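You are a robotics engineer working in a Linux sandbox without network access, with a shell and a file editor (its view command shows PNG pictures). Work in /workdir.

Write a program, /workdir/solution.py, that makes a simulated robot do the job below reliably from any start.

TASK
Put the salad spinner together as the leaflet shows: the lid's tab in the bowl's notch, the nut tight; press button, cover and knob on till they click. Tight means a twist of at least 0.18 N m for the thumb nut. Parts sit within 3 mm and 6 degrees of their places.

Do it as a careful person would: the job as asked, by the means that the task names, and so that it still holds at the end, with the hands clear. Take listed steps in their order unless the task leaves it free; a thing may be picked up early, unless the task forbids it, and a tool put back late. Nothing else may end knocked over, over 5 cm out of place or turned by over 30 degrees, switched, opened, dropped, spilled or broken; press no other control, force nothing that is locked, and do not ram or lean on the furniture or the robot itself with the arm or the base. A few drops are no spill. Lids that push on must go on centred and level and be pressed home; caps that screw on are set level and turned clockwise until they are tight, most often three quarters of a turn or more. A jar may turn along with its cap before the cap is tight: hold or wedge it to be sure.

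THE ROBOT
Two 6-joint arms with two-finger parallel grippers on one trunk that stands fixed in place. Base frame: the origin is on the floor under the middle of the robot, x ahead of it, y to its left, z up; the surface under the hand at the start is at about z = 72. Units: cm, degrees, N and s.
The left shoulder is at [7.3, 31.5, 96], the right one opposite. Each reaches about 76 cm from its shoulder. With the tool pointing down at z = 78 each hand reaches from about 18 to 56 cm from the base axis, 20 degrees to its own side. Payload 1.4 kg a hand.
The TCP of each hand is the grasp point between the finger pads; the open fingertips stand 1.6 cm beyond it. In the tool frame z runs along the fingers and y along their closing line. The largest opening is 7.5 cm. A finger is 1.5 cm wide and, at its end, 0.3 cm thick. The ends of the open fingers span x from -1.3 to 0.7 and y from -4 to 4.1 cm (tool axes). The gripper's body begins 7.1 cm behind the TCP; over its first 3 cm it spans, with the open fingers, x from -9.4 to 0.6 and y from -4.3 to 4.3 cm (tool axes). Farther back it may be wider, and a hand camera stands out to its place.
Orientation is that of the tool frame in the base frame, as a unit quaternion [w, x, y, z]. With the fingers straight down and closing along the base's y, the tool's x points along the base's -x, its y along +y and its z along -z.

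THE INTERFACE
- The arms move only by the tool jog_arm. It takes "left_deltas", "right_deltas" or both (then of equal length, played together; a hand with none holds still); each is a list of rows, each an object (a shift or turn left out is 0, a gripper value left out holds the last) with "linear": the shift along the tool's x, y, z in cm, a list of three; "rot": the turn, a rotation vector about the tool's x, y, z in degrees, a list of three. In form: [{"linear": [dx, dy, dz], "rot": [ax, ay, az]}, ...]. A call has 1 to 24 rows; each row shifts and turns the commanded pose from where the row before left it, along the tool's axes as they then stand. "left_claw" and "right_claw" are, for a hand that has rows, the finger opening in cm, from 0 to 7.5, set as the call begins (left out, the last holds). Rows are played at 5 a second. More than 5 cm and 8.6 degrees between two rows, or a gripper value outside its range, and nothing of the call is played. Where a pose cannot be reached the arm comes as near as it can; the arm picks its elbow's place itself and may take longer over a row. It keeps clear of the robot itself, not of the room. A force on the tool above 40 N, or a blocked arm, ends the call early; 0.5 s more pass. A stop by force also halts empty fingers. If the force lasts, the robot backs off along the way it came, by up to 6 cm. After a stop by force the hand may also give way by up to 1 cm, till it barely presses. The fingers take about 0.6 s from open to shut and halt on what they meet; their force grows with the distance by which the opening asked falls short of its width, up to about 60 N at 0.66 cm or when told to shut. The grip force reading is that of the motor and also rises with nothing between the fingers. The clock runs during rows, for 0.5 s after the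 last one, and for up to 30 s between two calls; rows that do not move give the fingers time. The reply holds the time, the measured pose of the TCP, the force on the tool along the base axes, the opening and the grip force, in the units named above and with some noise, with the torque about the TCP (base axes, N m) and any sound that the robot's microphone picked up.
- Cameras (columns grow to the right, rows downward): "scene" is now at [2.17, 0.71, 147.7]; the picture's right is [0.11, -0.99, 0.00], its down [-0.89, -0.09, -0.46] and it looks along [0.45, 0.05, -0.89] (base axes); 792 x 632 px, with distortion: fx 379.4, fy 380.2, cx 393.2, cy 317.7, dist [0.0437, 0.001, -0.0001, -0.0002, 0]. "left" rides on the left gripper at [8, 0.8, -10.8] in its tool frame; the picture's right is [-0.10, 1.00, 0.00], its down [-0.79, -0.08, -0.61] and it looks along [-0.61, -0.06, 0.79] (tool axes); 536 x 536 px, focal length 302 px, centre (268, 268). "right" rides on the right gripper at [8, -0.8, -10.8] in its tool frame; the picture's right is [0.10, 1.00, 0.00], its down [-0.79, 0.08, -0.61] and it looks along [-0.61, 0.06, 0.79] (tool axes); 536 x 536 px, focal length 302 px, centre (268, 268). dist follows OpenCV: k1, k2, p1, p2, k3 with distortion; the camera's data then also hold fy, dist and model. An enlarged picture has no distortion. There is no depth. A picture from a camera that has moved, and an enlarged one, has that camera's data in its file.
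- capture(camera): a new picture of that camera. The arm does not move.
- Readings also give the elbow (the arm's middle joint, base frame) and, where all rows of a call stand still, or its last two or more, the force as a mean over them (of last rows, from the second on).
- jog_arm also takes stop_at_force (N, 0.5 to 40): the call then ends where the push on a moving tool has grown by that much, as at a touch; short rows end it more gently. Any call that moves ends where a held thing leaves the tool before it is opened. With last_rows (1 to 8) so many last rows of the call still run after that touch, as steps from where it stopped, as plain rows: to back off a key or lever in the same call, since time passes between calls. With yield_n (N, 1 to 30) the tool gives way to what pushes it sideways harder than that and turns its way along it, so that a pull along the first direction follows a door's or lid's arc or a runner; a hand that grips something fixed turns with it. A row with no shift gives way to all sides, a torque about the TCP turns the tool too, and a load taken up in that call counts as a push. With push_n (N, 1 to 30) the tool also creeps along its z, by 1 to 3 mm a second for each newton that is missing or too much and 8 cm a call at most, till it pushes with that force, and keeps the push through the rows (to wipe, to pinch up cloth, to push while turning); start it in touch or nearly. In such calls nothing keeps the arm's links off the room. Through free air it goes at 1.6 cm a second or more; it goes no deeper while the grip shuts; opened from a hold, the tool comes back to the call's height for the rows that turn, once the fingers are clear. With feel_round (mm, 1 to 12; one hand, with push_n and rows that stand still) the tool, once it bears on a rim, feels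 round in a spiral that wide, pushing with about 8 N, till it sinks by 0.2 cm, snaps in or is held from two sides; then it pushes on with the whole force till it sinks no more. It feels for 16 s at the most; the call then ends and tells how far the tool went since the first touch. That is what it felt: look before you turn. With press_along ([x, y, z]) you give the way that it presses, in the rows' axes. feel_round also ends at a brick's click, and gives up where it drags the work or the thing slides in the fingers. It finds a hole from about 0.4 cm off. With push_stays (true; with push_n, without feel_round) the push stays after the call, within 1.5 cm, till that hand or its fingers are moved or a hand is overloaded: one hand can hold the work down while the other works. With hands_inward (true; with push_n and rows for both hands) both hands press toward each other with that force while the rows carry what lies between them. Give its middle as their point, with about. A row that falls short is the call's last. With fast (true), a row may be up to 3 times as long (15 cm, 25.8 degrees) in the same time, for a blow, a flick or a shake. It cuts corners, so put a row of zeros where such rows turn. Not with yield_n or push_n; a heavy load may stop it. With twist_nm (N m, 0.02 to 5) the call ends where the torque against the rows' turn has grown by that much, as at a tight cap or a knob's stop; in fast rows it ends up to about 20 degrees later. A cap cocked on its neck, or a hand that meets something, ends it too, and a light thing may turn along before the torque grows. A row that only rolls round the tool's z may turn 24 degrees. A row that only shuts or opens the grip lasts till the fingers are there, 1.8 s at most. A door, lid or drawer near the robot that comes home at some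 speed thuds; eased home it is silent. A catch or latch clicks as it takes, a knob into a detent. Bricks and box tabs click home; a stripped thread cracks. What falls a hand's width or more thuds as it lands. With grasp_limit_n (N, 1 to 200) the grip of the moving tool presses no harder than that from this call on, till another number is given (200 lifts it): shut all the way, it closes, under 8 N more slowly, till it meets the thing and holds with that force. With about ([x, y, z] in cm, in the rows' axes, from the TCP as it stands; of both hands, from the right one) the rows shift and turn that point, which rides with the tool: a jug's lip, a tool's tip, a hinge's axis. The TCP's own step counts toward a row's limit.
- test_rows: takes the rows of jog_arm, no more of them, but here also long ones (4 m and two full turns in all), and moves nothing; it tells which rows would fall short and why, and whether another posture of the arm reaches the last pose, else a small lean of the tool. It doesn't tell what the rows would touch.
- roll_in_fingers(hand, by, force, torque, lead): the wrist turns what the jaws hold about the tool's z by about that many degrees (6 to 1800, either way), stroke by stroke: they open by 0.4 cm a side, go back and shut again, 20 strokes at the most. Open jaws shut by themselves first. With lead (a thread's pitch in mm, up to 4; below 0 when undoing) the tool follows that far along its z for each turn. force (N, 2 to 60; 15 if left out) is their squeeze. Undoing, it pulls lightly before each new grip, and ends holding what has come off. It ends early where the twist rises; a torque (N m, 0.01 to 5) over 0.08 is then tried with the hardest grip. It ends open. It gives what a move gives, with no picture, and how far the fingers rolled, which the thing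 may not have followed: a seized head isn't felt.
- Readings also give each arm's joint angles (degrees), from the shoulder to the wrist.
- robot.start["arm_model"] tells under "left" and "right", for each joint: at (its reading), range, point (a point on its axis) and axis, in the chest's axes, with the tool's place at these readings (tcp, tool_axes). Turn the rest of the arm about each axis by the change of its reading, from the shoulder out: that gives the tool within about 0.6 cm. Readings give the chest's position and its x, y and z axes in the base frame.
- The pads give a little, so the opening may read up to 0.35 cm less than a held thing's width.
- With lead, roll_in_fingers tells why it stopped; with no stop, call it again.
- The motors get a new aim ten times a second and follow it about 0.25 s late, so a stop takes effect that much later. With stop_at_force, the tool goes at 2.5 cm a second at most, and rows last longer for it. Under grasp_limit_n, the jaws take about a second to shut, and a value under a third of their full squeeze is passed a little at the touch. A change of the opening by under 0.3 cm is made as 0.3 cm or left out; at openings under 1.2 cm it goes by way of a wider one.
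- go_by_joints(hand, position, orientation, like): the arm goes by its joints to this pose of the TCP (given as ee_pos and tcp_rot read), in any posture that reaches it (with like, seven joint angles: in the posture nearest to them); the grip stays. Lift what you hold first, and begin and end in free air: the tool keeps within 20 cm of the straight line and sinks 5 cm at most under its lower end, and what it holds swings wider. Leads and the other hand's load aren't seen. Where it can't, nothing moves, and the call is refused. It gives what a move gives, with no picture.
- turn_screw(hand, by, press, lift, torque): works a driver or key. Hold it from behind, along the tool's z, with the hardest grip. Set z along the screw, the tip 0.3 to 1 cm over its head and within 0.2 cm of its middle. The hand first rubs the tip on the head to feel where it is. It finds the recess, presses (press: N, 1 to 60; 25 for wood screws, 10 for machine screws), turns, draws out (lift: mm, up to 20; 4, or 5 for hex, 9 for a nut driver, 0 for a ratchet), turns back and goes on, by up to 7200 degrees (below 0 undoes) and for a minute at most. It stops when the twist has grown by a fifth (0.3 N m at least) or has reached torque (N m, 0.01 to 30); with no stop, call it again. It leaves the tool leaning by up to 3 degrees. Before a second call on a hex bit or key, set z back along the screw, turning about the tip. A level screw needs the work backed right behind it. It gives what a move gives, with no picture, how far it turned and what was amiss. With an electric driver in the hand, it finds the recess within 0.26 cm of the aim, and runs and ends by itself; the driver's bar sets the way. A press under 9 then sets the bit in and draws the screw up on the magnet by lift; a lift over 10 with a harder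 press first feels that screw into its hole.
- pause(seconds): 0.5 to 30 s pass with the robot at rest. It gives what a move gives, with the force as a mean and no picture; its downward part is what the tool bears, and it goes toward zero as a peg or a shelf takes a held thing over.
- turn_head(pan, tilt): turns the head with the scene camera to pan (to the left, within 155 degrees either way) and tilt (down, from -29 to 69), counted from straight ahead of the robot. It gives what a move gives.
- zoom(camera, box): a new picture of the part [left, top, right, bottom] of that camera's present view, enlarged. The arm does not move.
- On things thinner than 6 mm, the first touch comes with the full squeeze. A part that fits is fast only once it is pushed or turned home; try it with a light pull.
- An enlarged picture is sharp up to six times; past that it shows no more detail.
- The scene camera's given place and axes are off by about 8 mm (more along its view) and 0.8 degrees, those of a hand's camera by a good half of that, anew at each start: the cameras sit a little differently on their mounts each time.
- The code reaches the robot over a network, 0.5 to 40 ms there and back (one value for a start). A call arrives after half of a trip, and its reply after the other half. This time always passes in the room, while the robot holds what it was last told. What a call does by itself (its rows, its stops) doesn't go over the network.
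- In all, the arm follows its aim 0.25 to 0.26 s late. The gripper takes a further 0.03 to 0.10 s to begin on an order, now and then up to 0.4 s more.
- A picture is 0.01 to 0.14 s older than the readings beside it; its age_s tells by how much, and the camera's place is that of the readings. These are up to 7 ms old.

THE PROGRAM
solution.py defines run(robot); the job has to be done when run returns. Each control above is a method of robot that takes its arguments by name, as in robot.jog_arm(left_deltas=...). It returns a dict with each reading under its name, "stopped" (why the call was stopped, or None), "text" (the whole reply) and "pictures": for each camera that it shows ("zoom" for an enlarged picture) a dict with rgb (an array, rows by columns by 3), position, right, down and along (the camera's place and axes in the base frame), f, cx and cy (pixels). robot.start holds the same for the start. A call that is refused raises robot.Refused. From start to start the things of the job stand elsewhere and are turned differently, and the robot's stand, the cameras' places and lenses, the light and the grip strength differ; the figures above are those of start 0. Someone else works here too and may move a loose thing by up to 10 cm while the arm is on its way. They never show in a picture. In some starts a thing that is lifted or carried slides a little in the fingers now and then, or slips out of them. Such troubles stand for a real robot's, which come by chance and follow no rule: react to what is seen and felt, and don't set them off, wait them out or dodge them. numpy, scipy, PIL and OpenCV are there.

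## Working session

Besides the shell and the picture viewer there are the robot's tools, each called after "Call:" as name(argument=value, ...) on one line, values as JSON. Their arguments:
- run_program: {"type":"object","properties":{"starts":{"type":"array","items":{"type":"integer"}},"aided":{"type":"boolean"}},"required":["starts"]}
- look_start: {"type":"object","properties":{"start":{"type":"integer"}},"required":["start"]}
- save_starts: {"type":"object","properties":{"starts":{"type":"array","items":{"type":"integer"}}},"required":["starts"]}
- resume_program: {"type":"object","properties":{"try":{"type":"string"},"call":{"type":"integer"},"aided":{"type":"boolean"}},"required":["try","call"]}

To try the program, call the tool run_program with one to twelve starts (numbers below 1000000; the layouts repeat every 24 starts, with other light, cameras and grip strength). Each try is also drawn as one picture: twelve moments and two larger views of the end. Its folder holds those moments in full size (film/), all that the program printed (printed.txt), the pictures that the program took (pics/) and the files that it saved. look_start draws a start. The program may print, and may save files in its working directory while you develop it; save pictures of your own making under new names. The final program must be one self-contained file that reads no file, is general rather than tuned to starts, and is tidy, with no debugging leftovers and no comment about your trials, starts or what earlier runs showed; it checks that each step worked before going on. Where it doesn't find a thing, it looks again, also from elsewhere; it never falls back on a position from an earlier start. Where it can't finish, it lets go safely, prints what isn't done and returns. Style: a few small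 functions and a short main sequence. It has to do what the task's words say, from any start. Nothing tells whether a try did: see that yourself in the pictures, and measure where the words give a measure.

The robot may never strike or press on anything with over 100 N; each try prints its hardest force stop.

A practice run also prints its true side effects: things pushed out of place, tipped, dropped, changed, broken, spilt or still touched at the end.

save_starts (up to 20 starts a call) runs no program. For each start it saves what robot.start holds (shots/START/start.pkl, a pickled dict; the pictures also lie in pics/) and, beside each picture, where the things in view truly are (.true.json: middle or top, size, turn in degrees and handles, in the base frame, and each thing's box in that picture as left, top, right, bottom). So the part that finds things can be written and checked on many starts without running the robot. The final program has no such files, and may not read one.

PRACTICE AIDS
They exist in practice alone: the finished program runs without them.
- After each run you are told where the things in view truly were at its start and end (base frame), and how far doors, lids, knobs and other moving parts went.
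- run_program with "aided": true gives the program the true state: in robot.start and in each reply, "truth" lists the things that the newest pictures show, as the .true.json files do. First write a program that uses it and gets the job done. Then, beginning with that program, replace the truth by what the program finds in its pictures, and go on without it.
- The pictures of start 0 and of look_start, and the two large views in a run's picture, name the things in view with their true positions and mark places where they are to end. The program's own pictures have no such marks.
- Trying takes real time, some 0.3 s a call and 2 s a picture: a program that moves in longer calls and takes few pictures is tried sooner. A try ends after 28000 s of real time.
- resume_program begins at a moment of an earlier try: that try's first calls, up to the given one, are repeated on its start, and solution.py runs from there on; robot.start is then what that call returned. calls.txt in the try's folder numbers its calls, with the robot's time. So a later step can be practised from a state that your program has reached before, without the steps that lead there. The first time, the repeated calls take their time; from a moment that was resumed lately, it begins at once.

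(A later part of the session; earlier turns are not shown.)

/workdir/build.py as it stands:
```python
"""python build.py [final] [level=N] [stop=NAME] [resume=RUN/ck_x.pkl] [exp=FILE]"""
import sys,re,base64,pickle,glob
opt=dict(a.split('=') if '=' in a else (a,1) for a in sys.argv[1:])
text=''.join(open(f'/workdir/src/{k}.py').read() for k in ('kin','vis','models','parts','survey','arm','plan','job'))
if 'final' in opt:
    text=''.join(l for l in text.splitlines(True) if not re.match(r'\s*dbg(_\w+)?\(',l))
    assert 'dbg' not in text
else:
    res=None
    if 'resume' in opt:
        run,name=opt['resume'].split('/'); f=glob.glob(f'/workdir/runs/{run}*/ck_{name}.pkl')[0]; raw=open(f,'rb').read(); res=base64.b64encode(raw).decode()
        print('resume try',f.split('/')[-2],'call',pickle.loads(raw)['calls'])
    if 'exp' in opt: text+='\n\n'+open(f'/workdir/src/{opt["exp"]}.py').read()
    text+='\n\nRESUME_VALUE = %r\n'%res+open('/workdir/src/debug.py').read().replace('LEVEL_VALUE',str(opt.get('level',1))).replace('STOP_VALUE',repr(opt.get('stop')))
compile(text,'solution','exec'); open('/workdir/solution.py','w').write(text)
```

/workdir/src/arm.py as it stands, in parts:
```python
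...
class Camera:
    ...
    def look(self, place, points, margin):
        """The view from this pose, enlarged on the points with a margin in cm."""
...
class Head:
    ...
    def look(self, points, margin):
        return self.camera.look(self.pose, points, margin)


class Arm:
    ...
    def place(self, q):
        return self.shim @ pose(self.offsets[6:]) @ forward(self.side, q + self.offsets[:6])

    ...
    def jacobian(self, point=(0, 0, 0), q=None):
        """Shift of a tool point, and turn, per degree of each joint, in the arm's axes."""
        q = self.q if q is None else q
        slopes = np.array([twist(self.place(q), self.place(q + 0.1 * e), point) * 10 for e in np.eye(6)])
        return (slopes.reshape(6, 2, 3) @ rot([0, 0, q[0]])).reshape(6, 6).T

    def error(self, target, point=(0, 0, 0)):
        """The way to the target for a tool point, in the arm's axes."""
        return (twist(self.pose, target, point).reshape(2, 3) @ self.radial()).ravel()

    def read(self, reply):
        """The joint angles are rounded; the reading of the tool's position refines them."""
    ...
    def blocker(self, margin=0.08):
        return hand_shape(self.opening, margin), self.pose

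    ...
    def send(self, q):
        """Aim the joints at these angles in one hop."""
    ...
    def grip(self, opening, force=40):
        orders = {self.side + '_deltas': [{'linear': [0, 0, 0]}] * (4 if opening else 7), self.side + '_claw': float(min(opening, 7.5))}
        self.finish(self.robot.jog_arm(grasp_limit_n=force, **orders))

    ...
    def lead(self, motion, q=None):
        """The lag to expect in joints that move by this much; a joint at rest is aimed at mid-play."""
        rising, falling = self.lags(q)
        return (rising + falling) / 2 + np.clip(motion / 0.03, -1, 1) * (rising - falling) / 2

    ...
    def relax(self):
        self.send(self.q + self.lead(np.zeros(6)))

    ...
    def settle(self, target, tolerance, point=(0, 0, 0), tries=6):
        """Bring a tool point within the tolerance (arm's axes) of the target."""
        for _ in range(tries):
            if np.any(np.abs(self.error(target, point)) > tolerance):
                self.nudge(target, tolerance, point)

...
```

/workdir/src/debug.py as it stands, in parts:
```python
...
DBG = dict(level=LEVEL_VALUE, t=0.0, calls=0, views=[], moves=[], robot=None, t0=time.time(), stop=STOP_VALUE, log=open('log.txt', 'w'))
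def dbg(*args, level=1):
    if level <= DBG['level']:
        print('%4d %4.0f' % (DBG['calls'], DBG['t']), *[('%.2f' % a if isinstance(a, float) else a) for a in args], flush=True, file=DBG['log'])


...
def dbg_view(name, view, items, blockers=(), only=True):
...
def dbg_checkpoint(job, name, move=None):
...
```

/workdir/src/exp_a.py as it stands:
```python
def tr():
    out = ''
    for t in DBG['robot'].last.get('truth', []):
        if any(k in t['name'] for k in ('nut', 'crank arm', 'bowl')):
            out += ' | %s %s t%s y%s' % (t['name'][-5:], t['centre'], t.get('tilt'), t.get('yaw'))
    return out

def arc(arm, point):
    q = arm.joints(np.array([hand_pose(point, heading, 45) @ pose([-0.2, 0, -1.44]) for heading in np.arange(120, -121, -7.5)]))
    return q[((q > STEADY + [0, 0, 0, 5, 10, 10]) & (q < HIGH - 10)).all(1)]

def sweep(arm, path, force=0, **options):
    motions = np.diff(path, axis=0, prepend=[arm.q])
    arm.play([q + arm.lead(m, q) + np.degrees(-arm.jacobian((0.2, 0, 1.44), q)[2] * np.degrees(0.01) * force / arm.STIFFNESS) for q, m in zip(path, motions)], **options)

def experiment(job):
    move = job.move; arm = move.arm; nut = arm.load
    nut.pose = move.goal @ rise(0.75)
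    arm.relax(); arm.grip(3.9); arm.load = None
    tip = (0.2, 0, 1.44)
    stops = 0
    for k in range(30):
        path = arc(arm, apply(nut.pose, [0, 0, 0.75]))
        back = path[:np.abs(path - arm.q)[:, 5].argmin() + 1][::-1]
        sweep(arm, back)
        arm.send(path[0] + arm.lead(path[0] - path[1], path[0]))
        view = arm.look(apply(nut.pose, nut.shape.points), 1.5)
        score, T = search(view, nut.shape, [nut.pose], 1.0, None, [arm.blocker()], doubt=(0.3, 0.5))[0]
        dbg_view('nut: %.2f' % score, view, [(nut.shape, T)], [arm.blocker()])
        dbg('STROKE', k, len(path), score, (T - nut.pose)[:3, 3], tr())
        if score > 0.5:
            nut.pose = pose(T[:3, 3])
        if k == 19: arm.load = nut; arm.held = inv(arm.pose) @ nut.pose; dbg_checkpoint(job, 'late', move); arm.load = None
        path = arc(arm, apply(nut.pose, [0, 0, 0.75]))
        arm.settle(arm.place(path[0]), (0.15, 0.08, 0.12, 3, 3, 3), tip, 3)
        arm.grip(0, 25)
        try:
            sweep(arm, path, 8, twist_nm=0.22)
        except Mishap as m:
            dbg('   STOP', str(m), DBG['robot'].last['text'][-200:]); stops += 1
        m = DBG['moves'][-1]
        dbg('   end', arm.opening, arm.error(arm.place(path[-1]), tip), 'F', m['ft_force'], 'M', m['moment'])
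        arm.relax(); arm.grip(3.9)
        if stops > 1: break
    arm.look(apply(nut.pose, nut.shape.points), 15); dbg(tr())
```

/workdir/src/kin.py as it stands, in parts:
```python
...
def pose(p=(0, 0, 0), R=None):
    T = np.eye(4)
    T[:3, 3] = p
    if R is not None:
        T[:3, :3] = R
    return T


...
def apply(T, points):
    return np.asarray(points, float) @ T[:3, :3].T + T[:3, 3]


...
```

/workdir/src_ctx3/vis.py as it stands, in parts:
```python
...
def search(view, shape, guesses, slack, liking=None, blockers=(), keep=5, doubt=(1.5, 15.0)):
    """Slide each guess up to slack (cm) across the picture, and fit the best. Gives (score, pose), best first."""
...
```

```bash
cd /workdir && cat runs/036*/log.txt | grep -v "  lid" | cut -c1-200
```

```text
 626  697 STROKE 0 15 0.75 [ 0.04  0.   -0.05]  | k arm [54.9, -3.4, 86.7] t10 y-89.0 | b nut [55.0, -0.6, 88.1] t0 y149.0 |  bowl [55.0, 2.9, 76.9] t0 y-89.0
 630  706    end 2.43 [ 0.01 -0.34  0.21  0.09 -1.48 -2.1 ] F [-3.3, -2.7, 8.4] M [-0.02, -0.03, 0.06]
 635  713 STROKE 1 15 0.77 [ 0.03  0.04 -0.06]  | k arm [55.1, -3.4, 86.8] t12 y-89.0 | b nut [55.1, -0.6, 88.1] t0 y47.0 |  bowl [55.0, 2.9, 76.9] t0 y-89.0
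 640  723    end 2.48 [ 0.03 -0.26  0.29 -0.27 -1.24 -1.69] F [-4.0, -2.8, 8.6] M [0.03, -0.01, 0.09]
 645  730 STROKE 2 15 0.77 [ 0.    0.03 -0.04]  | k arm [55.1, -3.4, 86.8] t13 y-88.0 | b nut [55.1, -0.5, 88.0] t0 y-55.0 |  bowl [55.0, 2.9, 76.9] t0 y-89.0
 650  740    end 2.51 [ 0.06 -0.19  0.17  0.26 -0.97 -1.97] F [-3.0, -3.4, 7.9] M [-0.06, -0.02, 0.07]
 655  747 STROKE 3 15 0.72 [-0.04 -0.   -0.04]  | k arm [55.1, -3.5, 86.8] t13 y-89.0 | b nut [55.0, -0.6, 88.0] t0 y-159.0 |  bowl [55.0, 2.9, 76.9] t0 y-89.0
 658  756    end 2.46 [ 0.11 -0.01  0.19  0.32 -0.93 -0.84] F [-5.1, -4.4, 8.1] M [-0.06, -0.04, 0.07]
 663  763 STROKE 4 15 0.80 [-0.03 -0.06 -0.01]  | k arm [55.1, -3.5, 86.8] t12 y-89.0 | b nut [55.0, -0.6, 87.9] t0 y95.0 |  bowl [55.0, 2.9, 76.9] t0 y-89.0
 666  771    end 2.42 [-0.11 -0.06  0.23 -0.09 -0.89 -1.47] F [-1.8, -3.0, 8.2] M [-0.04, 0.03, 0.07]
 671  778 STROKE 5 15 0.78 [ 0.08  0.01 -0.02]  | k arm [55.2, -3.4, 86.7] t12 y-89.0 | b nut [55.0, -0.6, 87.9] t0 y-6.0 |  bowl [55.0, 2.9, 76.9] t0 y-89.0
 674  789    end 2.51 [ 0.1  -0.04  0.16  0.06 -0.94 -0.68] F [-3.8, -4.2, 7.0] M [-0.07, 0.0, 0.06]
 679  796 STROKE 6 15 0.78 [-0.05 -0.06 -0.05]  | k arm [55.2, -3.5, 86.7] t11 y-88.0 | b nut [55.0, -0.7, 87.9] t0 y-110.0 |  bowl [55.0, 2.9, 76.9] t0 y-89.0
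 681  804    end 2.42 [ 0.12 -0.13  0.36 -0.06 -0.71 -0.69] F [-4.9, -4.3, 7.6] M [-0.05, -0.01, 0.08]
 686  810 STROKE 7 15 0.78 [ 0.02 -0.02 -0.05]  | k arm [55.1, -3.5, 86.8] t10 y-88.0 | b nut [55.0, -0.7, 87.8] t0 y143.0 |  bowl [55.0, 2.9, 76.9] t0 y-89.0
 689  818    end 2.46 [-0.07  0.11  0.09  0.57 -1.16 -2.01] F [-4.3, -3.6, 7.4] M [-0.06, 0.0, 0.05]
 694  825 STROKE 8 15 0.72 [-0.01 -0.04 -0.06]  | k arm [55.1, -3.6, 86.7] t10 y-87.0 | b nut [55.0, -0.7, 87.8] t0 y41.0 |  bowl [55.0, 2.8, 76.9] t0 y-89.0
 696  834    end 2.50 [ 0.16 -0.1   0.26 -0.1  -0.75 -0.53] F [-2.8, -4.6, 7.2] M [-0.02, 0.0, 0.07]
 701  841 STROKE 9 15 0.77 [-0.04 -0.11  0.01]  | k arm [55.0, -3.6, 86.7] t10 y-88.0 | b nut [55.0, -0.8, 87.8] t0 y-63.0 |  bowl [55.0, 2.7, 76.9] t0 y-89.0
 704  850    end 2.48 [ 0.01 -0.06 -0.    0.23 -0.68 -1.18] F [-3.9, -3.4, 8.8] M [-0.07, -0.01, 0.05]
 709  857 STROKE 10 15 0.74 [ 0.09  0.04 -0.06]  | k arm [55.1, -3.6, 86.7] t9 y-87.0 | b nut [55.1, -0.8, 87.7] t0 y-168.0 |  bowl [55.0, 2.7, 76.9] t0 y-89.0
 713  867    end 2.42 [ 0.11 -0.12  0.2   0.07 -1.29 -1.48] F [-3.3, -2.5, 8.1] M [0.0, -0.01, 0.04]
 718  874 STROKE 11 15 0.80 [-0.02 -0.11 -0.03]  | k arm [55.0, -3.6, 86.8] t8 y-93.0 | b nut [55.1, -0.9, 87.7] t0 y87.0 |  bowl [55.1, 2.6, 76.9] t0 y-90.0
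 722  884    end 2.49 [ 0.07 -0.18  0.38 -0.33 -0.67 -0.81] F [-3.9, -3.2, 7.6] M [0.01, 0.0, 0.08]
 727  890 STROKE 12 15 0.80 [ 0.02  0.02 -0.05]  | k arm [55.0, -3.6, 86.8] t7 y-94.0 | b nut [55.1, -0.9, 87.7] t0 y-15.0 |  bowl [55.1, 2.6, 76.9] t0 y-90.0
 731  900    end 2.48 [ 0.05 -0.06  0.23  0.06 -0.95 -1.11] F [-4.0, -2.9, 7.0] M [-0.05, 0.0, 0.09]
 736  907 STROKE 13 15 0.79 [ 0.01  0.   -0.04]  | k arm [55.1, -3.7, 86.8] t7 y-92.0 | b nut [55.1, -0.9, 87.6] t0 y-122.0 |  bowl [55.1, 2.6, 76.9] t0 y-90.0
 739  916    end 2.44 [ 0.33  0.06  0.15  0.8  -1.3  -1.11] F [-3.5, -3.9, 7.4] M [-0.25, 0.03, 0.09]
 744  923 STROKE 14 15 0.79 [-0.11 -0.28 -0.03]  | k arm [54.9, -3.9, 86.8] t6 y-94.0 | b nut [55.0, -1.2, 87.6] t0 y135.0 |  bowl [55.1, 2.4, 76.9] t0 y-92.0
 749  933    end 2.51 [ 0.13 -0.2   0.26  0.08 -1.01 -0.92] F [-3.7, -3.3, 7.7] M [0.02, 0.01, 0.04]
 754  940 STROKE 15 16 0.78 [ 0.01  0.01 -0.02]  | k arm [54.9, -3.8, 86.9] t5 y-95.0 | b nut [55.0, -1.2, 87.5] t0 y26.0 |  bowl [55.1, 2.4, 76.9] t0 y-92.0
 757  950    end 2.45 [-0.22  0.19 -0.32  1.23 -0.19 -1.77] F [-2.3, -2.9, 8.4] M [-0.09, 0.0, 0.08]
 762  957 STROKE 16 16 0.79 [ 0.12 -0.04 -0.05]  | k arm [55.0, -3.9, 86.9] t4 y-94.0 | b nut [55.1, -1.2, 87.5] t0 y-86.0 |  bowl [55.2, 2.3, 76.9] t0 y-91.0
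 767  966    REPLY jog_arm ['stopped in row 11 (right hand): the torque grew by the amount asked; the commanded pose is now the measured one']
 767  966    STOP the right arm stopped in row 11 (right hand): the torque grew by the amount asked; the commanded pose is now the measured one st axes: [[1.0, 0.0, 0.0], [0.0, 1.0, 0.0], [0.0, 0.0, 1
head pan, tilt: [0.1, 57.1]
stopped in row 11 (right hand): the torque grew by the amount asked; the commanded pose is now the measured one
 767  966    end 2.49 [  0.72   0.56   0.45  -0.97  -1.88 -38.78] F [2.4, 1.1, 1.3] M [0.11, 0.08, -0.12]
 772  972 STROKE 17 15 0.57 [-0.18 -0.21 -0.12]  | k arm [52.4, -2.9, 86.9] t4 y-158.0 | b nut [55.0, -1.9, 87.5] t0 y-151.0 |  bowl [55.4, 1.5, 76.9] t0 y-98.0
 777  981    end 2.48 [ 0.08  0.68  0.12  1.23 -1.05 -0.88] F [-2.0, -4.4, 7.3] M [-0.06, 0.05, 0.07]
 782  989 STROKE 18 16 0.60 [-0.01 -0.27 -0.  ]  | k arm [52.4, -2.8, 86.9] t3 y-160.0 | b nut [55.0, -2.0, 87.4] t0 y97.0 |  bowl [55.4, 1.5, 76.9] t0 y-98.0
 786  998    end 2.48 [ 0.14  0.43  0.35  0.28 -1.5  -1.38] F [-2.7, -3.3, 7.6] M [-0.03, -0.02, 0.05]
 791 1005 STROKE 19 17 0.78 [ 0.01 -0.48 -0.  ]  | k arm [52.4, -3.0, 87.0] t2 y-159.0 | b nut [55.0, -2.1, 87.4] t0 y-19.0 |  bowl [55.5, 1.2, 76.9] t0 y-100.0
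 791 1005 == checkpoint late real 360
 796 1016    end 2.42 [-0.06  0.07 -0.31  0.54 -0.15 -0.74] F [-3.8, -4.2, 8.6] M [-0.06, 0.0, 0.07]
 801 1023 STROKE 20 17 0.81 [ 0.03 -0.09 -0.03]  | k arm [52.5, -3.2, 87.0] t1 y-160.0 | b nut [55.0, -2.2, 87.4] t0 y-137.0 |  bowl [55.5, 1.2, 76.9] t0 y-99.0
 803 1031    end 2.45 [-0.19  0.31  0.2   0.78 -0.98 -2.12] F [-1.5, -3.8, 6.6] M [-0.1, 0.03, 0.22]
 808 1039 STROKE 21 17 0.83 [-0.06 -0.01 -0.03]  | k arm [52.5, -3.2, 87.0] t0 y-161.0 | b nut [55.0, -2.3, 87.3] t0 y131.0 |  bowl [55.5, 1.2, 76.9] t0 y-99.0
 810 1046    REPLY jog_arm ['stopped in row 13 (right hand): the torque grew by the amount asked; the commanded pose is now the measured one']
 810 1046    STOP the right arm stopped in row 13 (right hand): the torque grew by the amount asked; the commanded pose is now the measured one : [[1.0, 0.0, 0.0001], [0.0, 1.0, 0.0], [-0.0001, 0.0, 1
head pan, tilt: [0.1, 57.1]
stopped in row 13 (right hand): the torque grew by the amount asked; the commanded pose is now the measured one
 810 1046    end 2.48 [ -0.13   0.37   0.18  -0.03  -0.77 -45.72] F [2.6, 0.7, 3.5] M [0.11, 0.04, -0.1]
 813 1048  | k arm [52.4, -3.2, 87.0] t0 y-164.0 | b nut [55.0, -2.4, 87.3] t0 y95.0 |  bowl [55.7, 0.9, 76.9] t0 y-103.0
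```

```bash
cd /workdir && python - <<'EOF'
s=open('/workdir/src/exp_a.py').read()
s=s[:s.index('def experiment')]+'''def experiment(job):
    move = job.move; arm = move.arm; nut = arm.load; arm.load = None
    tip = (0.2, 0, 1.44)
    for k in range(4):
        path = arc(arm, apply(nut.pose, [0, 0, 0.85]))
        back = path[:np.abs(path - arm.q)[:, 5].argmin() + 1][::-1]
        sweep(arm, back)
        arm.send(path[0] + arm.lead(path[0] - path[1], path[0]))
        view = arm.look(apply(nut.pose, nut.shape.points), 1.5)
        score, T = search(view, nut.shape, [nut.pose], 1.0, None, [arm.blocker()], doubt=(0.3, 0.5))[0]
        dbg_view('nut: %.2f' % score, view, [(nut.shape, T)], [arm.blocker()])
        dbg('STROKE', k, len(path), score, (T - nut.pose)[:3, 3], tr())
        if score > 0.5:
            nut.pose = pose(T[:3, 3])
        path = arc(arm, apply(nut.pose, [0, 0, 0.85]))
        arm.settle(arm.place(path[0]), (0.15, 0.08, 0.12, 3, 3, 3), tip, 3)
        arm.grip(0, 200)
        force = 15 if k < 3 else 24
        for n, q in enumerate(path):
            arm.send(q + arm.lead(q - arm.q, q) + np.degrees(-arm.jacobian(tip, q)[2] * np.degrees(0.01) * force / arm.STIFFNESS))
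            m = DBG['moves'][-1]
            if n % 3 == 0 or n == len(path) - 1:
                view = arm.look(apply(nut.pose, nut.shape.points), 1.5); dbg_view('mid', view, [], [])
            dbg('   ', arm.opening, m['grip_force'], arm.error(arm.place(q), tip)[[0, 1, 2, 5]], 'F', m['ft_force'], 'M', m['moment'][2], tr()[30:])
        arm.relax(); arm.grip(3.9)
    arm.look(apply(nut.pose, nut.shape.points), 15); dbg(tr())
'''
open('/workdir/src/exp_a.py','w').write(s)
EOF
python build.py resume=036/late exp=exp_a level=1
```

```text
resume try 036_start1 call 791
```

Call:
resume_program(try="036_start1", call=791, aided=true)

```text
start 1: the program ran to its end; ended at 1096 s after 117 calls; force stops 0; side effects: sp crank is still touched; picture: runs/037_start1/film.png
truly, at the start (base frame, cm): spinner basket middle [55.0, -19.8, 76.5], turned -90.0 degrees; drive plate middle [61.4, -40.7, 75.2], turned 12.0 degrees; spinner lid middle [56.0, 27.3, 76.0], turned -91.0 degrees; bearing bush middle [40.0, 21.3, 73.5], turned 5.0 degrees; small gear middle [39.4, 28.9, 73.6], turned 3.0 degrees; large gear middle [37.4, 36.5, 74.6], turned 102.0 degrees; crank arm middle [38.7, -26.1, 74.1], turned 97.0 degrees; brake button middle [40.1, 47.1, 74.0], turned 83.0 degrees; gear cover middle [35.4, -2.0, 73.6], turned -58.0 degrees; thumb nut middle [36.6, -39.2, 73.5], turned 119.0 degrees; left drying board middle [51.8, 32.4, 72.4], turned -91.0 degrees; spinner bowl middle [55.0, 3.0, 76.9], turned -90.0 degrees; right drying board middle [50.6, -29.8, 72.4], turned -90.0 degrees
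truly, at the end (base frame, cm): spinner basket middle [55.6, 0.3, 76.6], turned 30.0 degrees; spinner lid middle [55.4, 0.4, 84.4], turned -107.0 degrees; crank arm middle [51.9, -3.1, 87.0], turned -177.0 degrees; brake button middle [57.4, 6.0, 83.5], turned 3.0 degrees; gear cover middle [55.0, -1.6, 83.8], turned -107.0 degrees; thumb nut middle [54.5, -3.0, 87.3], turned 44.0 degrees; crank knob middle [63.6, 40.3, 74.0], turned -68.0 degrees; spinner bowl middle [55.5, 0.3, 76.9], turned -108.0 degrees; right drying board middle [50.6, -29.8, 72.4], turned -90.0 degrees; salad spinner leaflet middle [84.4, 7.7, 85.3], turned -91.0 degrees; left drying board middle [51.8, 32.4, 72.4], turned -91.0 degrees
line 736, in send
    self.finish(reply)
    ~~~~~~~~~~~^^^^^^^
  File "solution.py", line 726, in finish
    raise Mishap('the %s arm %s' % (self.side, reply['stopped']))
<run_path>.Mishap: the right arm stopped (right hand): the held thing left the tool; the commanded pose is now the measured one

real time 504 s, cpu 4 s, calls 908
```

```bash
cd /workdir && cat runs/037*/log.txt | grep -v "  lid" | cut -c1-170
```

```text
 794 1008 STROKE 0 17 0.80 [-0.01  0.01  0.02]  | k arm [52.4, -3.1, 87.0] t2 y-158.0 | b nut [55.0, -2.1, 87.4] t0 y-19.0 |  bowl [55.5, 1.2, 76.9] t0 y-100.0
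 797 1011     2.38 52.30 [ 0.25 -0.01  0.33 -0.02] F [4.9, 2.5, 12.1] M 0.08  y-158.0 | b nut [54.9, -2.1, 87.4] t0 y-19.0 |  bowl [55.5, 1.2, 76.9] t0 y-100.0
 798 1012     2.38 52.30 [ 0.43 -0.02  0.4  -0.89] F [3.5, 1.5, 12.3] M 0.09  y-158.0 | b nut [54.8, -2.2, 87.4] t0 y-26.0 |  bowl [55.5, 1.2, 76.9] t0 y-100.0
 799 1013     2.38 51.90 [ 0.44 -0.06  0.43 -1.06] F [2.8, 1.3, 12.8] M 0.05  y-159.0 | b nut [54.8, -2.2, 87.4] t0 y-33.0 |  bowl [55.5, 1.2, 76.9] t0 y-100.0
 801 1014     2.38 52.20 [ 0.44 -0.06  0.43 -1.21] F [3.2, 2.1, 12.2] M 0.09  y-159.0 | b nut [54.8, -2.2, 87.4] t0 y-40.0 |  bowl [55.5, 1.2, 76.9] t0 y-100.0
 802 1015     2.38 51.80 [ 0.45 -0.05  0.45 -1.2 ] F [3.1, 1.2, 11.8] M 0.09  y-159.0 | b nut [54.8, -2.2, 87.4] t0 y-48.0 |  bowl [55.5, 1.2, 76.9] t0 y-100.0
 803 1016     2.38 52.10 [ 0.46 -0.07  0.47 -1.26] F [3.5, 1.5, 12.7] M 0.10  y-159.0 | b nut [54.8, -2.2, 87.4] t0 y-55.0 |  bowl [55.5, 1.2, 76.9] t0 y-100.0
 805 1016     2.38 52.40 [ 0.45 -0.07  0.46 -1.46] F [3.4, 0.1, 12.4] M 0.09  y-159.0 | b nut [54.8, -2.2, 87.4] t0 y-62.0 |  bowl [55.5, 1.2, 76.9] t0 y-100.0
 806 1017     2.38 52.40 [ 0.46 -0.07  0.47 -1.4 ] F [3.5, 1.6, 12.2] M 0.09  y-159.0 | b nut [54.8, -2.2, 87.4] t0 y-70.0 |  bowl [55.5, 1.2, 76.9] t0 y-100.0
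 807 1018     2.38 51.80 [ 0.42 -0.13  0.4  -1.46] F [-0.6, 0.1, 12.9] M 0.10  y-159.0 | b nut [54.8, -2.2, 87.4] t0 y-77.0 |  bowl [55.5, 1.2, 76.9] t0 y-100.0
 809 1019     2.38 52.40 [ 0.43 -0.14  0.55 -1.42] F [-4.0, -2.9, 15.3] M 0.09  y-159.0 | b nut [54.8, -2.2, 87.4] t0 y-85.0 |  bowl [55.5, 1.2, 76.9] t0 y-100.0
 810 1020     2.38 52.30 [ 0.45 -0.18  0.55 -1.28] F [-3.6, -2.6, 16.1] M 0.03  y-159.0 | b nut [54.8, -2.2, 87.4] t0 y-93.0 |  bowl [55.5, 1.2, 76.9] t0 y-100.0
 811 1020     2.38 52.20 [ 0.45 -0.2   0.53 -1.16] F [-2.5, -2.3, 15.6] M 0.04  y-159.0 | b nut [54.8, -2.2, 87.4] t0 y-100.0 |  bowl [55.5, 1.2, 76.9] t0 y-100.0
 813 1021     2.38 51.90 [ 0.4  -0.21  0.5  -1.16] F [-3.7, -3.2, 15.8] M 0.09  y-160.0 | b nut [54.8, -2.2, 87.4] t0 y-108.0 |  bowl [55.5, 1.2, 76.9] t0 y-100.0
 814 1022     2.38 52.20 [ 0.38 -0.21  0.45 -1.15] F [-2.6, -2.9, 14.9] M 0.09  y-160.0 | b nut [54.8, -2.2, 87.4] t0 y-115.0 |  bowl [55.5, 1.2, 76.9] t0 y-100.0
 815 1023     2.38 52.00 [ 0.36 -0.23  0.45 -1.08] F [-3.5, -3.3, 15.4] M 0.11  y-160.0 | b nut [54.8, -2.2, 87.4] t0 y-123.0 |  bowl [55.5, 1.2, 76.9] t0 y-100.0
 817 1024     2.38 52.30 [ 0.33 -0.2   0.42 -1.15] F [-3.3, -2.1, 16.4] M 0.07  y-160.0 | b nut [54.8, -2.2, 87.4] t0 y-130.0 |  bowl [55.5, 1.2, 76.9] t0 y-100.0
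 819 1025     2.38 51.70 [ 0.28 -0.21  0.4  -1.22] F [-2.5, -1.9, 15.5] M 0.08  y-160.0 | b nut [54.8, -2.2, 87.4] t0 y-138.0 |  bowl [55.5, 1.2, 76.9] t0 y-100.0
 824 1032 STROKE 1 17 0.82 [ 0.01 -0.08 -0.05]  | k arm [52.4, -3.1, 87.0] t1 y-160.0 | b nut [55.0, -2.2, 87.4] t0 y-138.0 |  bowl [55.5, 1.2, 76.9] t0 y-100.0
 827 1035     2.48 52.00 [0.21 0.18 0.36 0.12] F [3.4, 2.1, 10.7] M 0.04  y-159.0 | b nut [54.9, -2.2, 87.4] t0 y-138.0 |  bowl [55.5, 1.2, 76.9] t0 y-100.0
 828 1036     2.48 52.20 [ 0.4  -0.08  0.45 -0.75] F [4.4, 1.0, 11.5] M 0.06  y-160.0 | b nut [54.8, -2.2, 87.4] t0 y-145.0 |  bowl [55.5, 1.2, 76.9] t0 y-100.0
 829 1037     2.48 52.20 [ 0.39 -0.08  0.47 -1.09] F [3.5, 1.3, 12.4] M 0.09  y-160.0 | b nut [54.8, -2.3, 87.4] t0 y-152.0 |  bowl [55.5, 1.2, 76.9] t0 y-100.0
 831 1038     2.48 52.20 [ 0.4 -0.1  0.5 -1.1] F [2.6, 1.0, 12.4] M 0.04  y-160.0 | b nut [54.8, -2.3, 87.4] t0 y-159.0 |  bowl [55.5, 1.2, 76.9] t0 y-100.0
 832 1038     2.48 52.10 [ 0.39 -0.1   0.48 -1.1 ] F [3.6, 1.9, 11.6] M 0.06  y-160.0 | b nut [54.8, -2.3, 87.4] t0 y-167.0 |  bowl [55.5, 1.2, 76.9] t0 y-100.0
 833 1039     2.48 52.00 [ 0.42 -0.11  0.51 -1.45] F [3.3, 1.9, 11.0] M 0.07  y-160.0 | b nut [54.8, -2.3, 87.4] t0 y-174.0 |  bowl [55.5, 1.2, 76.9] t0 y-100.0
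 835 1040     2.48 51.60 [ 0.43 -0.12  0.48 -1.32] F [2.8, 2.0, 12.3] M 0.11  y-160.0 | b nut [54.8, -2.3, 87.4] t0 y178.0 |  bowl [55.5, 1.2, 76.9] t0 y-100.0
 836 1041     2.48 52.20 [ 0.4  -0.11  0.49 -1.29] F [4.2, 1.9, 12.5] M 0.05  y-160.0 | b nut [54.8, -2.3, 87.3] t0 y171.0 |  bowl [55.5, 1.2, 76.9] t0 y-100.0
 837 1042     2.48 51.70 [ 0.36 -0.11  0.45 -1.45] F [0.6, -0.1, 9.7] M 0.07  y-160.0 | b nut [54.8, -2.3, 87.3] t0 y163.0 |  bowl [55.5, 1.2, 76.9] t0 y-100.0
 839 1042     2.48 52.40 [ 0.37 -0.16  0.57 -1.48] F [-5.0, -2.9, 15.3] M 0.10  y-160.0 | b nut [54.8, -2.3, 87.3] t0 y156.0 |  bowl [55.5, 1.2, 76.9] t0 y-100.0
 840 1043     2.48 51.50 [ 0.4  -0.2   0.57 -1.5 ] F [-2.0, -1.9, 14.8] M 0.10  y-160.0 | b nut [54.8, -2.3, 87.3] t0 y148.0 |  bowl [55.5, 1.2, 76.9] t0 y-100.0
 841 1044     2.48 51.90 [ 0.37 -0.2   0.57 -1.43] F [-3.5, -2.9, 15.2] M 0.12  y-160.0 | b nut [54.8, -2.3, 87.3] t0 y141.0 |  bowl [55.5, 1.2, 76.9] t0 y-100.0
 843 1045     2.48 52.10 [ 0.36 -0.23  0.53 -1.8 ] F [-2.2, -1.7, 15.3] M 0.25  y-161.0 | b nut [54.8, -2.3, 87.3] t0 y134.0 |  bowl [55.5, 1.2, 76.9] t0 y-100.0
 844 1046     2.48 51.60 [ 0.34 -0.23  0.53 -2.2 ] F [-2.2, -3.6, 14.9] M 0.34  y-161.0 | b nut [54.8, -2.2, 87.3] t0 y127.0 |  bowl [55.5, 1.2, 76.9] t0 y-100.0
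 845 1046     2.48 51.90 [ 0.3  -0.22  0.5  -2.7 ] F [-3.0, -4.2, 15.6] M 0.46  y-161.0 | b nut [54.8, -2.2, 87.3] t0 y122.0 |  bowl [55.5, 1.2, 76.9] t0 y-100.0
 847 1047     2.48 51.70 [ 0.26 -0.2   0.54 -2.1 ] F [-2.8, -3.2, 14.2] M 0.32  y-162.0 | b nut [54.8, -2.2, 87.3] t0 y121.0 |  bowl [55.5, 1.2, 76.9] t0 y-100.0
 849 1048     2.44 51.90 [ 0.22 -0.17  0.57 -1.9 ] F [-2.3, -3.5, 14.0] M 0.32  y-162.0 | b nut [54.8, -2.2, 87.3] t0 y121.0 |  bowl [55.5, 1.2, 76.9] t0 y-100.0
 854 1056 STROKE 2 17 0.84 [-0.04 -0.02 -0.04]  | k arm [52.4, -3.0, 87.0] t0 y-162.0 | b nut [54.9, -2.2, 87.3] t0 y121.0 |  bowl [55.5, 1.2, 76.9] t0 y-100.0
 857 1059     2.43 51.50 [0.1  0.18 0.36 0.05] F [-6.5, -3.8, 15.9] M 0.09  y-162.0 | b nut [54.9, -2.2, 87.3] t0 y121.0 |  bowl [55.5, 1.2, 76.9] t0 y-100.0
 858 1060     2.44 52.20 [ 0.39 -0.1   0.35 -2.33] F [3.3, -0.4, 12.4] M 0.55  y-163.0 | b nut [54.8, -2.3, 87.3] t0 y118.0 |  bowl [55.5, 1.2, 76.9] t0 y-100.0
 859 1060     2.48 51.90 [ 0.42 -0.13  0.4  -2.7 ] F [4.1, 1.0, 12.3] M 0.58  y-164.0 | b nut [54.8, -2.3, 87.3] t0 y115.0 |  bowl [55.5, 1.2, 76.9] t0 y-100.0
 861 1061     2.48 52.10 [ 0.5  -0.08  0.46 -2.79] F [4.2, 1.2, 12.6] M 0.48  y-165.0 | b nut [54.7, -2.4, 87.3] t0 y114.0 |  bowl [55.5, 1.1, 76.9] t0 y-101.0
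 862 1062     2.48 51.40 [ 0.54 -0.04  0.53 -2.34] F [3.4, 0.6, 11.5] M 0.29  y-166.0 | b nut [54.7, -2.4, 87.3] t0 y113.0 |  bowl [55.5, 1.1, 76.9] t0 y-101.0
 863 1063     2.44 51.90 [ 0.59 -0.03  0.6  -2.3 ] F [4.8, 1.5, 12.2] M 0.37  y-166.0 | b nut [54.7, -2.4, 87.3] t0 y113.0 |  bowl [55.5, 1.1, 76.9] t0 y-101.0
 865 1064     2.41 52.10 [ 0.61 -0.03  0.64 -2.16] F [3.4, 1.3, 11.4] M 0.27  y-166.0 | b nut [54.7, -2.4, 87.3] t0 y112.0 |  bowl [55.5, 1.1, 76.9] t0 y-101.0
 866 1064     2.40 51.80 [ 0.61 -0.03  0.68 -2.86] F [5.0, 0.5, 13.7] M 0.52  y-166.0 | b nut [54.7, -2.4, 87.3] t0 y112.0 |  bowl [55.5, 1.1, 76.9] t0 y-102.0
 867 1065     2.41 51.80 [ 0.64 -0.08  0.68 -3.86] F [4.3, 0.8, 12.1] M 0.70  y-167.0 | b nut [54.7, -2.4, 87.3] t0 y109.0 |  bowl [55.5, 1.1, 76.9] t0 y-102.0
 869 1066     2.45 51.40 [ 0.58 -0.14  0.83 -3.25] F [-3.0, -2.8, 15.5] M 0.23  y-167.0 | b nut [54.7, -2.4, 87.3] t0 y105.0 |  bowl [55.5, 1.1, 76.9] t0 y-102.0
 870 1067     2.44 52.00 [ 0.6  -0.15  0.85 -2.17] F [-2.2, -2.4, 14.7] M 0.25  y-168.0 | b nut [54.7, -2.4, 87.3] t0 y97.0 |  bowl [55.5, 1.1, 76.9] t0 y-102.0
 871 1068     2.44 51.90 [ 0.59 -0.18  0.83 -1.88] F [-2.1, -2.3, 15.5] M 0.23  y-168.0 | b nut [54.7, -2.4, 87.3] t0 y89.0 |  bowl [55.5, 1.1, 76.9] t0 y-102.0
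 873 1068     2.44 52.10 [ 0.56 -0.24  0.81 -1.81] F [-2.0, -3.1, 14.4] M 0.24  y-169.0 | b nut [54.7, -2.4, 87.3] t0 y82.0 |  bowl [55.5, 1.1, 76.9] t0 y-102.0
 874 1069     2.45 52.20 [ 0.54 -0.27  0.8  -1.64] F [-2.5, -3.0, 15.3] M 0.27  y-170.0 | b nut [54.7, -2.4, 87.3] t0 y74.0 |  bowl [55.5, 1.1, 76.9] t0 y-102.0
 875 1070     2.45 52.00 [ 0.49 -0.28  0.75 -1.96] F [-2.2, -3.8, 14.6] M 0.32  y-170.0 | b nut [54.7, -2.4, 87.3] t0 y67.0 |  bowl [55.5, 1.1, 76.9] t0 y-102.0
 877 1071     2.45 52.60 [ 0.49 -0.27  0.71 -1.55] F [-2.6, -3.8, 14.3] M 0.33  y-171.0 | b nut [54.7, -2.4, 87.3] t0 y59.0 |  bowl [55.5, 1.1, 76.9] t0 y-102.0
 879 1072     2.46 52.00 [ 0.42 -0.3   0.68 -2.08] F [-2.8, -4.8, 14.7] M 0.71  y-172.0 | b nut [54.7, -2.4, 87.3] t0 y53.0 |  bowl [55.5, 1.1, 76.9] t0 y-102.0
 884 1079 STROKE 3 17 0.84 [-0.16 -0.11 -0.  ]  | k arm [52.2, -2.7, 87.0] t0 y-172.0 | b nut [54.8, -2.3, 87.3] t0 y53.0 |  bowl [55.5, 1.1, 76.9] t0 y-102.0
 887 1082     2.46 52.00 [ 0.45 -0.02  0.79  0.02] F [3.4, 2.8, 18.7] M 0.12  y-171.0 | b nut [54.8, -2.3, 87.3] t0 y53.0 |  bowl [55.5, 1.1, 76.9] t0 y-102.0
 888 1083     2.44 51.40 [ 0.49 -0.    0.96 -1.63] F [3.8, 0.7, 18.5] M 0.32  y-172.0 | b nut [54.8, -2.4, 87.3] t0 y53.0 |  bowl [55.5, 1.1, 76.9] t0 y-102.0
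 889 1084     2.41 52.00 [ 0.58 -0.02  1.09 -1.82] F [4.3, 2.0, 18.4] M 0.32  y-172.0 | b nut [54.7, -2.4, 87.3] t0 y53.0 |  bowl [55.5, 1.1, 76.9] t0 y-102.0
 891 1085     2.40 52.20 [ 0.67 -0.05  1.22 -2.51] F [4.9, 1.1, 18.1] M 0.51  y-172.0 | b nut [54.7, -2.4, 87.3] t0 y53.0 |  bowl [55.5, 1.1, 76.9] t0 y-102.0
 892 1086     2.40 51.90 [ 1.08  0.19  1.25 -2.69] F [5.1, 0.7, 19.6] M 0.73  y-176.0 | b nut [54.4, -2.7, 87.3] t0 y49.0 |  bowl [55.5, 0.7, 76.9] t0 y-106.0
 893 1086     2.43 51.70 [ 1.49  0.23  1.3  -3.68] F [4.0, -0.9, 20.7] M 0.88  y-179.0 | b nut [54.1, -2.9, 87.3] t0 y45.0 |  bowl [55.4, 0.4, 76.9] t0 y-109.0
 895 1087     2.48 52.50 [ 1.63  0.25  1.32 -3.79] F [3.3, -0.3, 19.9] M 0.67  y-179.0 | b nut [54.1, -2.9, 87.3] t0 y44.0 |  bowl [55.4, 0.4, 76.9] t0 y-109.0
 896 1088     2.49 51.90 [ 1.76  0.22  1.32 -3.16] F [3.7, -0.5, 21.0] M 0.47  y-179.0 | b nut [54.1, -2.9, 87.3] t0 y43.0 |  bowl [55.4, 0.4, 76.9] t0 y-109.0
 897 1089     2.44 51.50 [ 1.83  0.14  1.27 -2.22] F [-0.9, -1.8, 20.0] M 0.32  y-179.0 | b nut [54.1, -2.9, 87.3] t0 y43.0 |  bowl [55.4, 0.4, 76.9] t0 y-109.0
 899 1090     2.39 52.00 [ 1.88  0.05  1.9  -3.  ] F [-3.9, -3.8, 24.8] M 0.54  y-179.0 | b nut [54.1, -2.9, 87.3] t0 y43.0 |  bowl [55.4, 0.4, 76.9] t0 y-109.0
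 900 1090     2.40 51.70 [ 1.7  -0.11  1.01 -4.1 ] F [-0.6, -2.9, 18.9] M 0.69  y-179.0 | b nut [54.1, -2.9, 87.3] t0 y43.0 |  bowl [55.4, 0.4, 76.9] t0 y-109.0
 901 1091     2.43 52.10 [ 2.09 -0.3   1.83 -3.97] F [-4.2, -4.2, 25.5] M 0.62  y-180.0 | b nut [54.1, -2.9, 87.3] t0 y42.0 |  bowl [55.4, 0.4, 76.9] t0 y-109.0
 903 1092     2.44 52.30 [ 2.12 -0.46  1.79 -3.78] F [-5.6, -5.3, 25.4] M 0.53  y-180.0 | b nut [54.1, -2.9, 87.3] t0 y42.0 |  bowl [55.4, 0.4, 76.9] t0 y-109.0
 904 1093     2.39 52.00 [ 2.16 -0.66  1.79 -3.33] F [-4.5, -3.0, 24.9] M 0.46  y-180.0 | b nut [54.1, -2.9, 87.3] t0 y42.0 |  bowl [55.4, 0.4, 76.9] t0 y-109.0
 905 1094     2.20 51.90 [ 2.23 -0.74  1.78 -3.03] F [-3.2, -1.9, 25.4] M 0.18  y-180.0 | b nut [54.1, -2.9, 87.3] t0 y41.0 |  bowl [55.4, 0.4, 76.9] t0 y-109.0
 907 1095     2.01 52.10 [ 2.23 -0.98  1.65 -3.78] F [-4.0, -2.1, 24.5] M 0.38  y-180.0 | b nut [54.1, -2.9, 87.3] t0 y41.0 |  bowl [55.4, 0.4, 76.9] t0 y-109.0
 908 1096    REPLY go_by_joints ['stopped (right hand): the held thing left the tool; the commanded pose is now the measured one']
 908 1096 Traceback (most recent call last):
  File "solution.py", line 1637, in run
    (experiment if 'experiment' in globals() else Job.assemble)(job)
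    ~~~~~~~~~~~~~~~~~~~~~~~~~~~~~~~~~~~~~~~~~~~~~~~~~~~~~~~~~~~^^^^^
  File "solution.py", line 1520, in experiment
    arm.send(q + arm.lead(q - arm.q, q) + np.degrees(-arm.jacobian(tip, q)[2] * np.degrees(0.01) * force / arm.STIFFNESS))
    ~~~~~~~~^^^^^^^^^^^^^^^^^^^^^^^^^^^^^^^^^^^^^^^^^^^^^^^^^^^^^^^^^^^^^^^^^^^^^^^^^^^^^^^^^^^^^^^^^^^^^^^^^^^^^^^^^^^^^^
  File "solution.py", line 736, in send
    self.finish(reply)
    ~~~~~~~~~~~^^^^^^^
  File "solution.py", line 726, in finish
    raise Mishap('the %s arm %s' % (self.side, reply['stopped']))
<run_path>.Mishap: the right arm stopped (right hand): the held thing left the tool; the commanded pose is now the measured one
```

```bash
cd /workdir
python - <<'EOF'
s=open('/workdir/src/exp_a.py').read()
s=s[:s.index('def experiment')]+'''def experiment(job):
    move = job.move; arm = move.arm; nut = arm.load; arm.load = None
    tip = (0.2, 0, 1.44)
    for k in range(7):
        path = arc(arm, apply(nut.pose, [0, 0, 0.85]))
        if k > 1: path = path[5:10]
        back = path[:np.abs(path - arm.q)[:, 5].argmin() + 1][::-1]
        sweep(arm, back)
        arm.send(path[0] + arm.lead(path[0] - path[1], path[0]))
        view = arm.look(apply(nut.pose, nut.shape.points), 1.5)
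        score, T = search(view, nut.shape, [nut.pose], 1.0, None, [arm.blocker()], doubt=(0.3, 0.5))[0]
        dbg('STROKE', k, len(path), score, (T - nut.pose)[:3, 3], tr())
        if score > 0.5:
            nut.pose = pose(T[:3, 3])
        path = arc(arm, apply(nut.pose, [0, 0, 0.85]))
        if k == 1: path = path[:11]
        if k > 1: path = path[5:10]; path = np.array([np.interp(np.arange(0, 4.1, 0.5), range(5), c) for c in path.T]).T
        arm.settle(arm.place(path[0]), (0.15, 0.08, 0.12, 3, 3, 3), tip, 3)
        arm.grip(0, 200)
        force = 15
        if k < 2:
            sweep(arm, path, force)
        else:
          for n, q in enumerate(path):
            arm.send(q + arm.lead(q - arm.q, q) + np.degrees(-arm.jacobian(tip, q)[2] * np.degrees(0.01) * force / arm.STIFFNESS))
            m = DBG['moves'][-1]
            dbg('   ', arm.opening, arm.error(arm.place(q), tip)[[2, 5]], 'M', m['moment'][2], DBG['robot'].last.get('heard'), tr()[30:])
        arm.relax(); arm.grip(3.9)
        if k == 1: arm.load = nut; dbg_checkpoint(job, 'later', move); arm.load = None
    arm.look(apply(nut.pose, nut.shape.points), 15); dbg(tr())
'''
open('/workdir/src/exp_a.py','w').write(s)
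EOF
python build.py resume=036/late exp=exp_a level=1; ls runs | tail -3
```

```text
resume try 036_start1 call 791
035_start1
036_start1
037_start1
```

Call:
resume_program(try="036_start1", call=791, aided=true)

```text
start 1: the program ran to its end; ended at 1033 s after 18 calls; force stops 0; side effects: sp nut is still touched; picture: runs/038_start1/film.png
truly, at the start (base frame, cm): spinner basket middle [55.0, -19.8, 76.5], turned -90.0 degrees; drive plate middle [61.4, -40.7, 75.2], turned 12.0 degrees; spinner lid middle [56.0, 27.3, 76.0], turned -91.0 degrees; bearing bush middle [40.0, 21.3, 73.5], turned 5.0 degrees; small gear middle [39.4, 28.9, 73.6], turned 3.0 degrees; large gear middle [37.4, 36.5, 74.6], turned 102.0 degrees; crank arm middle [38.7, -26.1, 74.1], turned 97.0 degrees; brake button middle [40.1, 47.1, 74.0], turned 83.0 degrees; gear cover middle [35.4, -2.0, 73.6], turned -58.0 degrees; thumb nut middle [36.6, -39.2, 73.5], turned 119.0 degrees; left drying board middle [51.8, 32.4, 72.4], turned -91.0 degrees; spinner bowl middle [55.0, 3.0, 76.9], turned -90.0 degrees; right drying board middle [50.6, -29.8, 72.4], turned -90.0 degrees
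truly, at the end (base frame, cm): spinner basket middle [55.6, 1.2, 76.6], turned 31.0 degrees; spinner lid middle [55.3, 1.2, 84.4], turned -99.0 degrees; small gear middle [55.6, 1.2, 83.9], turned 67.0 degrees; large gear middle [54.9, -2.3, 84.8], turned 24.0 degrees; crank arm middle [52.4, -3.2, 87.0], turned -159.0 degrees; brake button middle [56.4, 7.1, 83.5], turned 11.0 degrees; gear cover middle [55.2, -0.9, 83.8], turned -99.0 degrees; thumb nut middle [54.9, -2.3, 87.3], turned 152.0 degrees; crank knob middle [63.6, 40.3, 74.0], turned -68.0 degrees; spinner bowl middle [55.5, 1.2, 76.9], turned -100.0 degrees; right drying board middle [50.6, -29.8, 72.4], turned -90.0 degrees; salad spinner leaflet middle [84.4, 7.7, 85.3], turned -91.0 degrees; left drying board middle [51.8, 32.4, 72.4], turned -91.0 degrees
^^^^^^^^^^^^^^^^^^^^^^^^^^^^^^^^^^^^^^^^^^^^^^^^^^^^^^^^^^^^^^
  File "solution.py", line 726, in finish
    raise Mishap('the %s arm %s' % (self.side, reply['stopped']))
<run_path>.Mishap: the right arm stopped in row 13 (right hand): the arm was blocked; the commanded pose is now the measured one

real time 37 s, cpu 2 s, calls 809
```

```bash
cd /workdir && cat runs/038*/log.txt | sed 's/| b nut//; s/|  bowl//; s/\[5[0-9.]*, [-0-9.]*, /[/g' | cut -c1-130
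```

```text
 794 1008 STROKE 0 17 0.80 [-0.02  0.03  0.02]  | k arm [87.0] t2 y-158.0  [87.4] t0 y-19.0  [76.9] t0 y-100.0
 804 1024 STROKE 1 17 0.81 [ 0.01 -0.09 -0.04]  | k arm [87.0] t1 y-161.0  [87.4] t0 y-136.0  [76.9] t0 y-100.0
 809 1033    REPLY jog_arm ['stopped in row 13 (right hand): the arm was blocked; the commanded pose is now the measured one']
 809 1033 Traceback (most recent call last):
  File "solution.py", line 1641, in run
    (experiment if 'experiment' in globals() else Job.assemble)(job)
    ~~~~~~~~~~~~~~~~~~~~~~~~~~~~~~~~~~~~~~~~~~~~~~~~~~~~~~~~~~~^^^^^
  File "solution.py", line 1522, in experiment
    sweep(arm, path, force)
    ~~~~~^^^^^^^^^^^^^^^^^^
  File "solution.py", line 1499, in sweep
    arm.play([q + arm.lead(m, q) + np.degrees(-arm.jacobian((0.2, 0, 1.44), q)[2] * np.degrees(0.01) * force / arm.STIFFNESS) for 
    ~~~~~~~~^^^^^^^^^^^^^^^^^^^^^^^^^^^^^^^^^^^^^^^^^^^^^^^^^^^^^^^^^^^^^^^^^^^^^^^^^^^^^^^^^^^^^^^^^^^^^^^^^^^^^^^^^^^^^^^^^^^^^^
  File "solution.py", line 749, in play
    self.finish(self.robot.jog_arm(**{self.side + '_deltas': rows[k:k + 24]}, **options))
    ~~~~~~~~~~~^^^^^^^^^^^^^^^^^^^^^^^^^^^^^^^^^^^^^^^^^^^^^^^^^^^^^^^^^^^^^^^^^^^^^^^^^^
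  File "solution.py", line 726, in finish
    raise Mishap('the %s arm %s' % (self.side, reply['stopped']))
<run_path>.Mishap: the right arm stopped in row 13 (right hand): the arm was blocked; the commanded pose is now the measured one
```

```bash
cd /workdir && python - <<'EOF'
s=open('/workdir/src/exp_a.py').read()
s=s.replace('''        if k < 2:
            sweep(arm, path, force)
        else:
          for n, q in enumerate(path):''','''        if 1:
          for n, q in enumerate(path[::2] if k < 2 else path):''')
open('/workdir/src/exp_a.py','w').write(s)
EOF
python build.py resume=036/late exp=exp_a level=1
```

```text
resume try 036_start1 call 791
```

Call:
resume_program(try="036_start1", call=791, aided=true)

```text
start 1: the program ran to its end; ended at 1117 s after 118 calls; force stops 0; side effects: none; picture: runs/039_start1/film.png
truly, at the start (base frame, cm): spinner basket middle [55.0, -19.8, 76.5], turned -90.0 degrees; drive plate middle [61.4, -40.7, 75.2], turned 12.0 degrees; spinner lid middle [56.0, 27.3, 76.0], turned -91.0 degrees; bearing bush middle [40.0, 21.3, 73.5], turned 5.0 degrees; small gear middle [39.4, 28.9, 73.6], turned 3.0 degrees; large gear middle [37.4, 36.5, 74.6], turned 102.0 degrees; crank arm middle [38.7, -26.1, 74.1], turned 97.0 degrees; brake button middle [40.1, 47.1, 74.0], turned 83.0 degrees; gear cover middle [35.4, -2.0, 73.6], turned -58.0 degrees; thumb nut middle [36.6, -39.2, 73.5], turned 119.0 degrees; left drying board middle [51.8, 32.4, 72.4], turned -91.0 degrees; spinner bowl middle [55.0, 3.0, 76.9], turned -90.0 degrees; right drying board middle [50.6, -29.8, 72.4], turned -90.0 degrees
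truly, at the end (base frame, cm): spinner basket middle [55.5, 1.1, 76.6], turned 28.0 degrees; spinner lid middle [55.2, 1.1, 84.4], turned -104.0 degrees; crank arm middle [51.9, -2.7, 87.0], turned -172.0 degrees; brake button middle [56.9, 6.9, 83.5], turned 6.0 degrees; gear cover middle [54.9, -0.9, 83.8], turned -104.0 degrees; thumb nut middle [54.5, -2.3, 87.3], turned 101.0 degrees; crank knob middle [63.6, 40.3, 74.0], turned -68.0 degrees; spinner bowl middle [55.4, 1.1, 76.9], turned -103.0 degrees; right drying board middle [50.6, -29.8, 72.4], turned -90.0 degrees; salad spinner leaflet middle [84.4, 7.7, 85.3], turned -91.0 degrees; left drying board middle [51.8, 32.4, 72.4], turned -91.0 degrees
real time 144 s, cpu 3 s, calls 909
```

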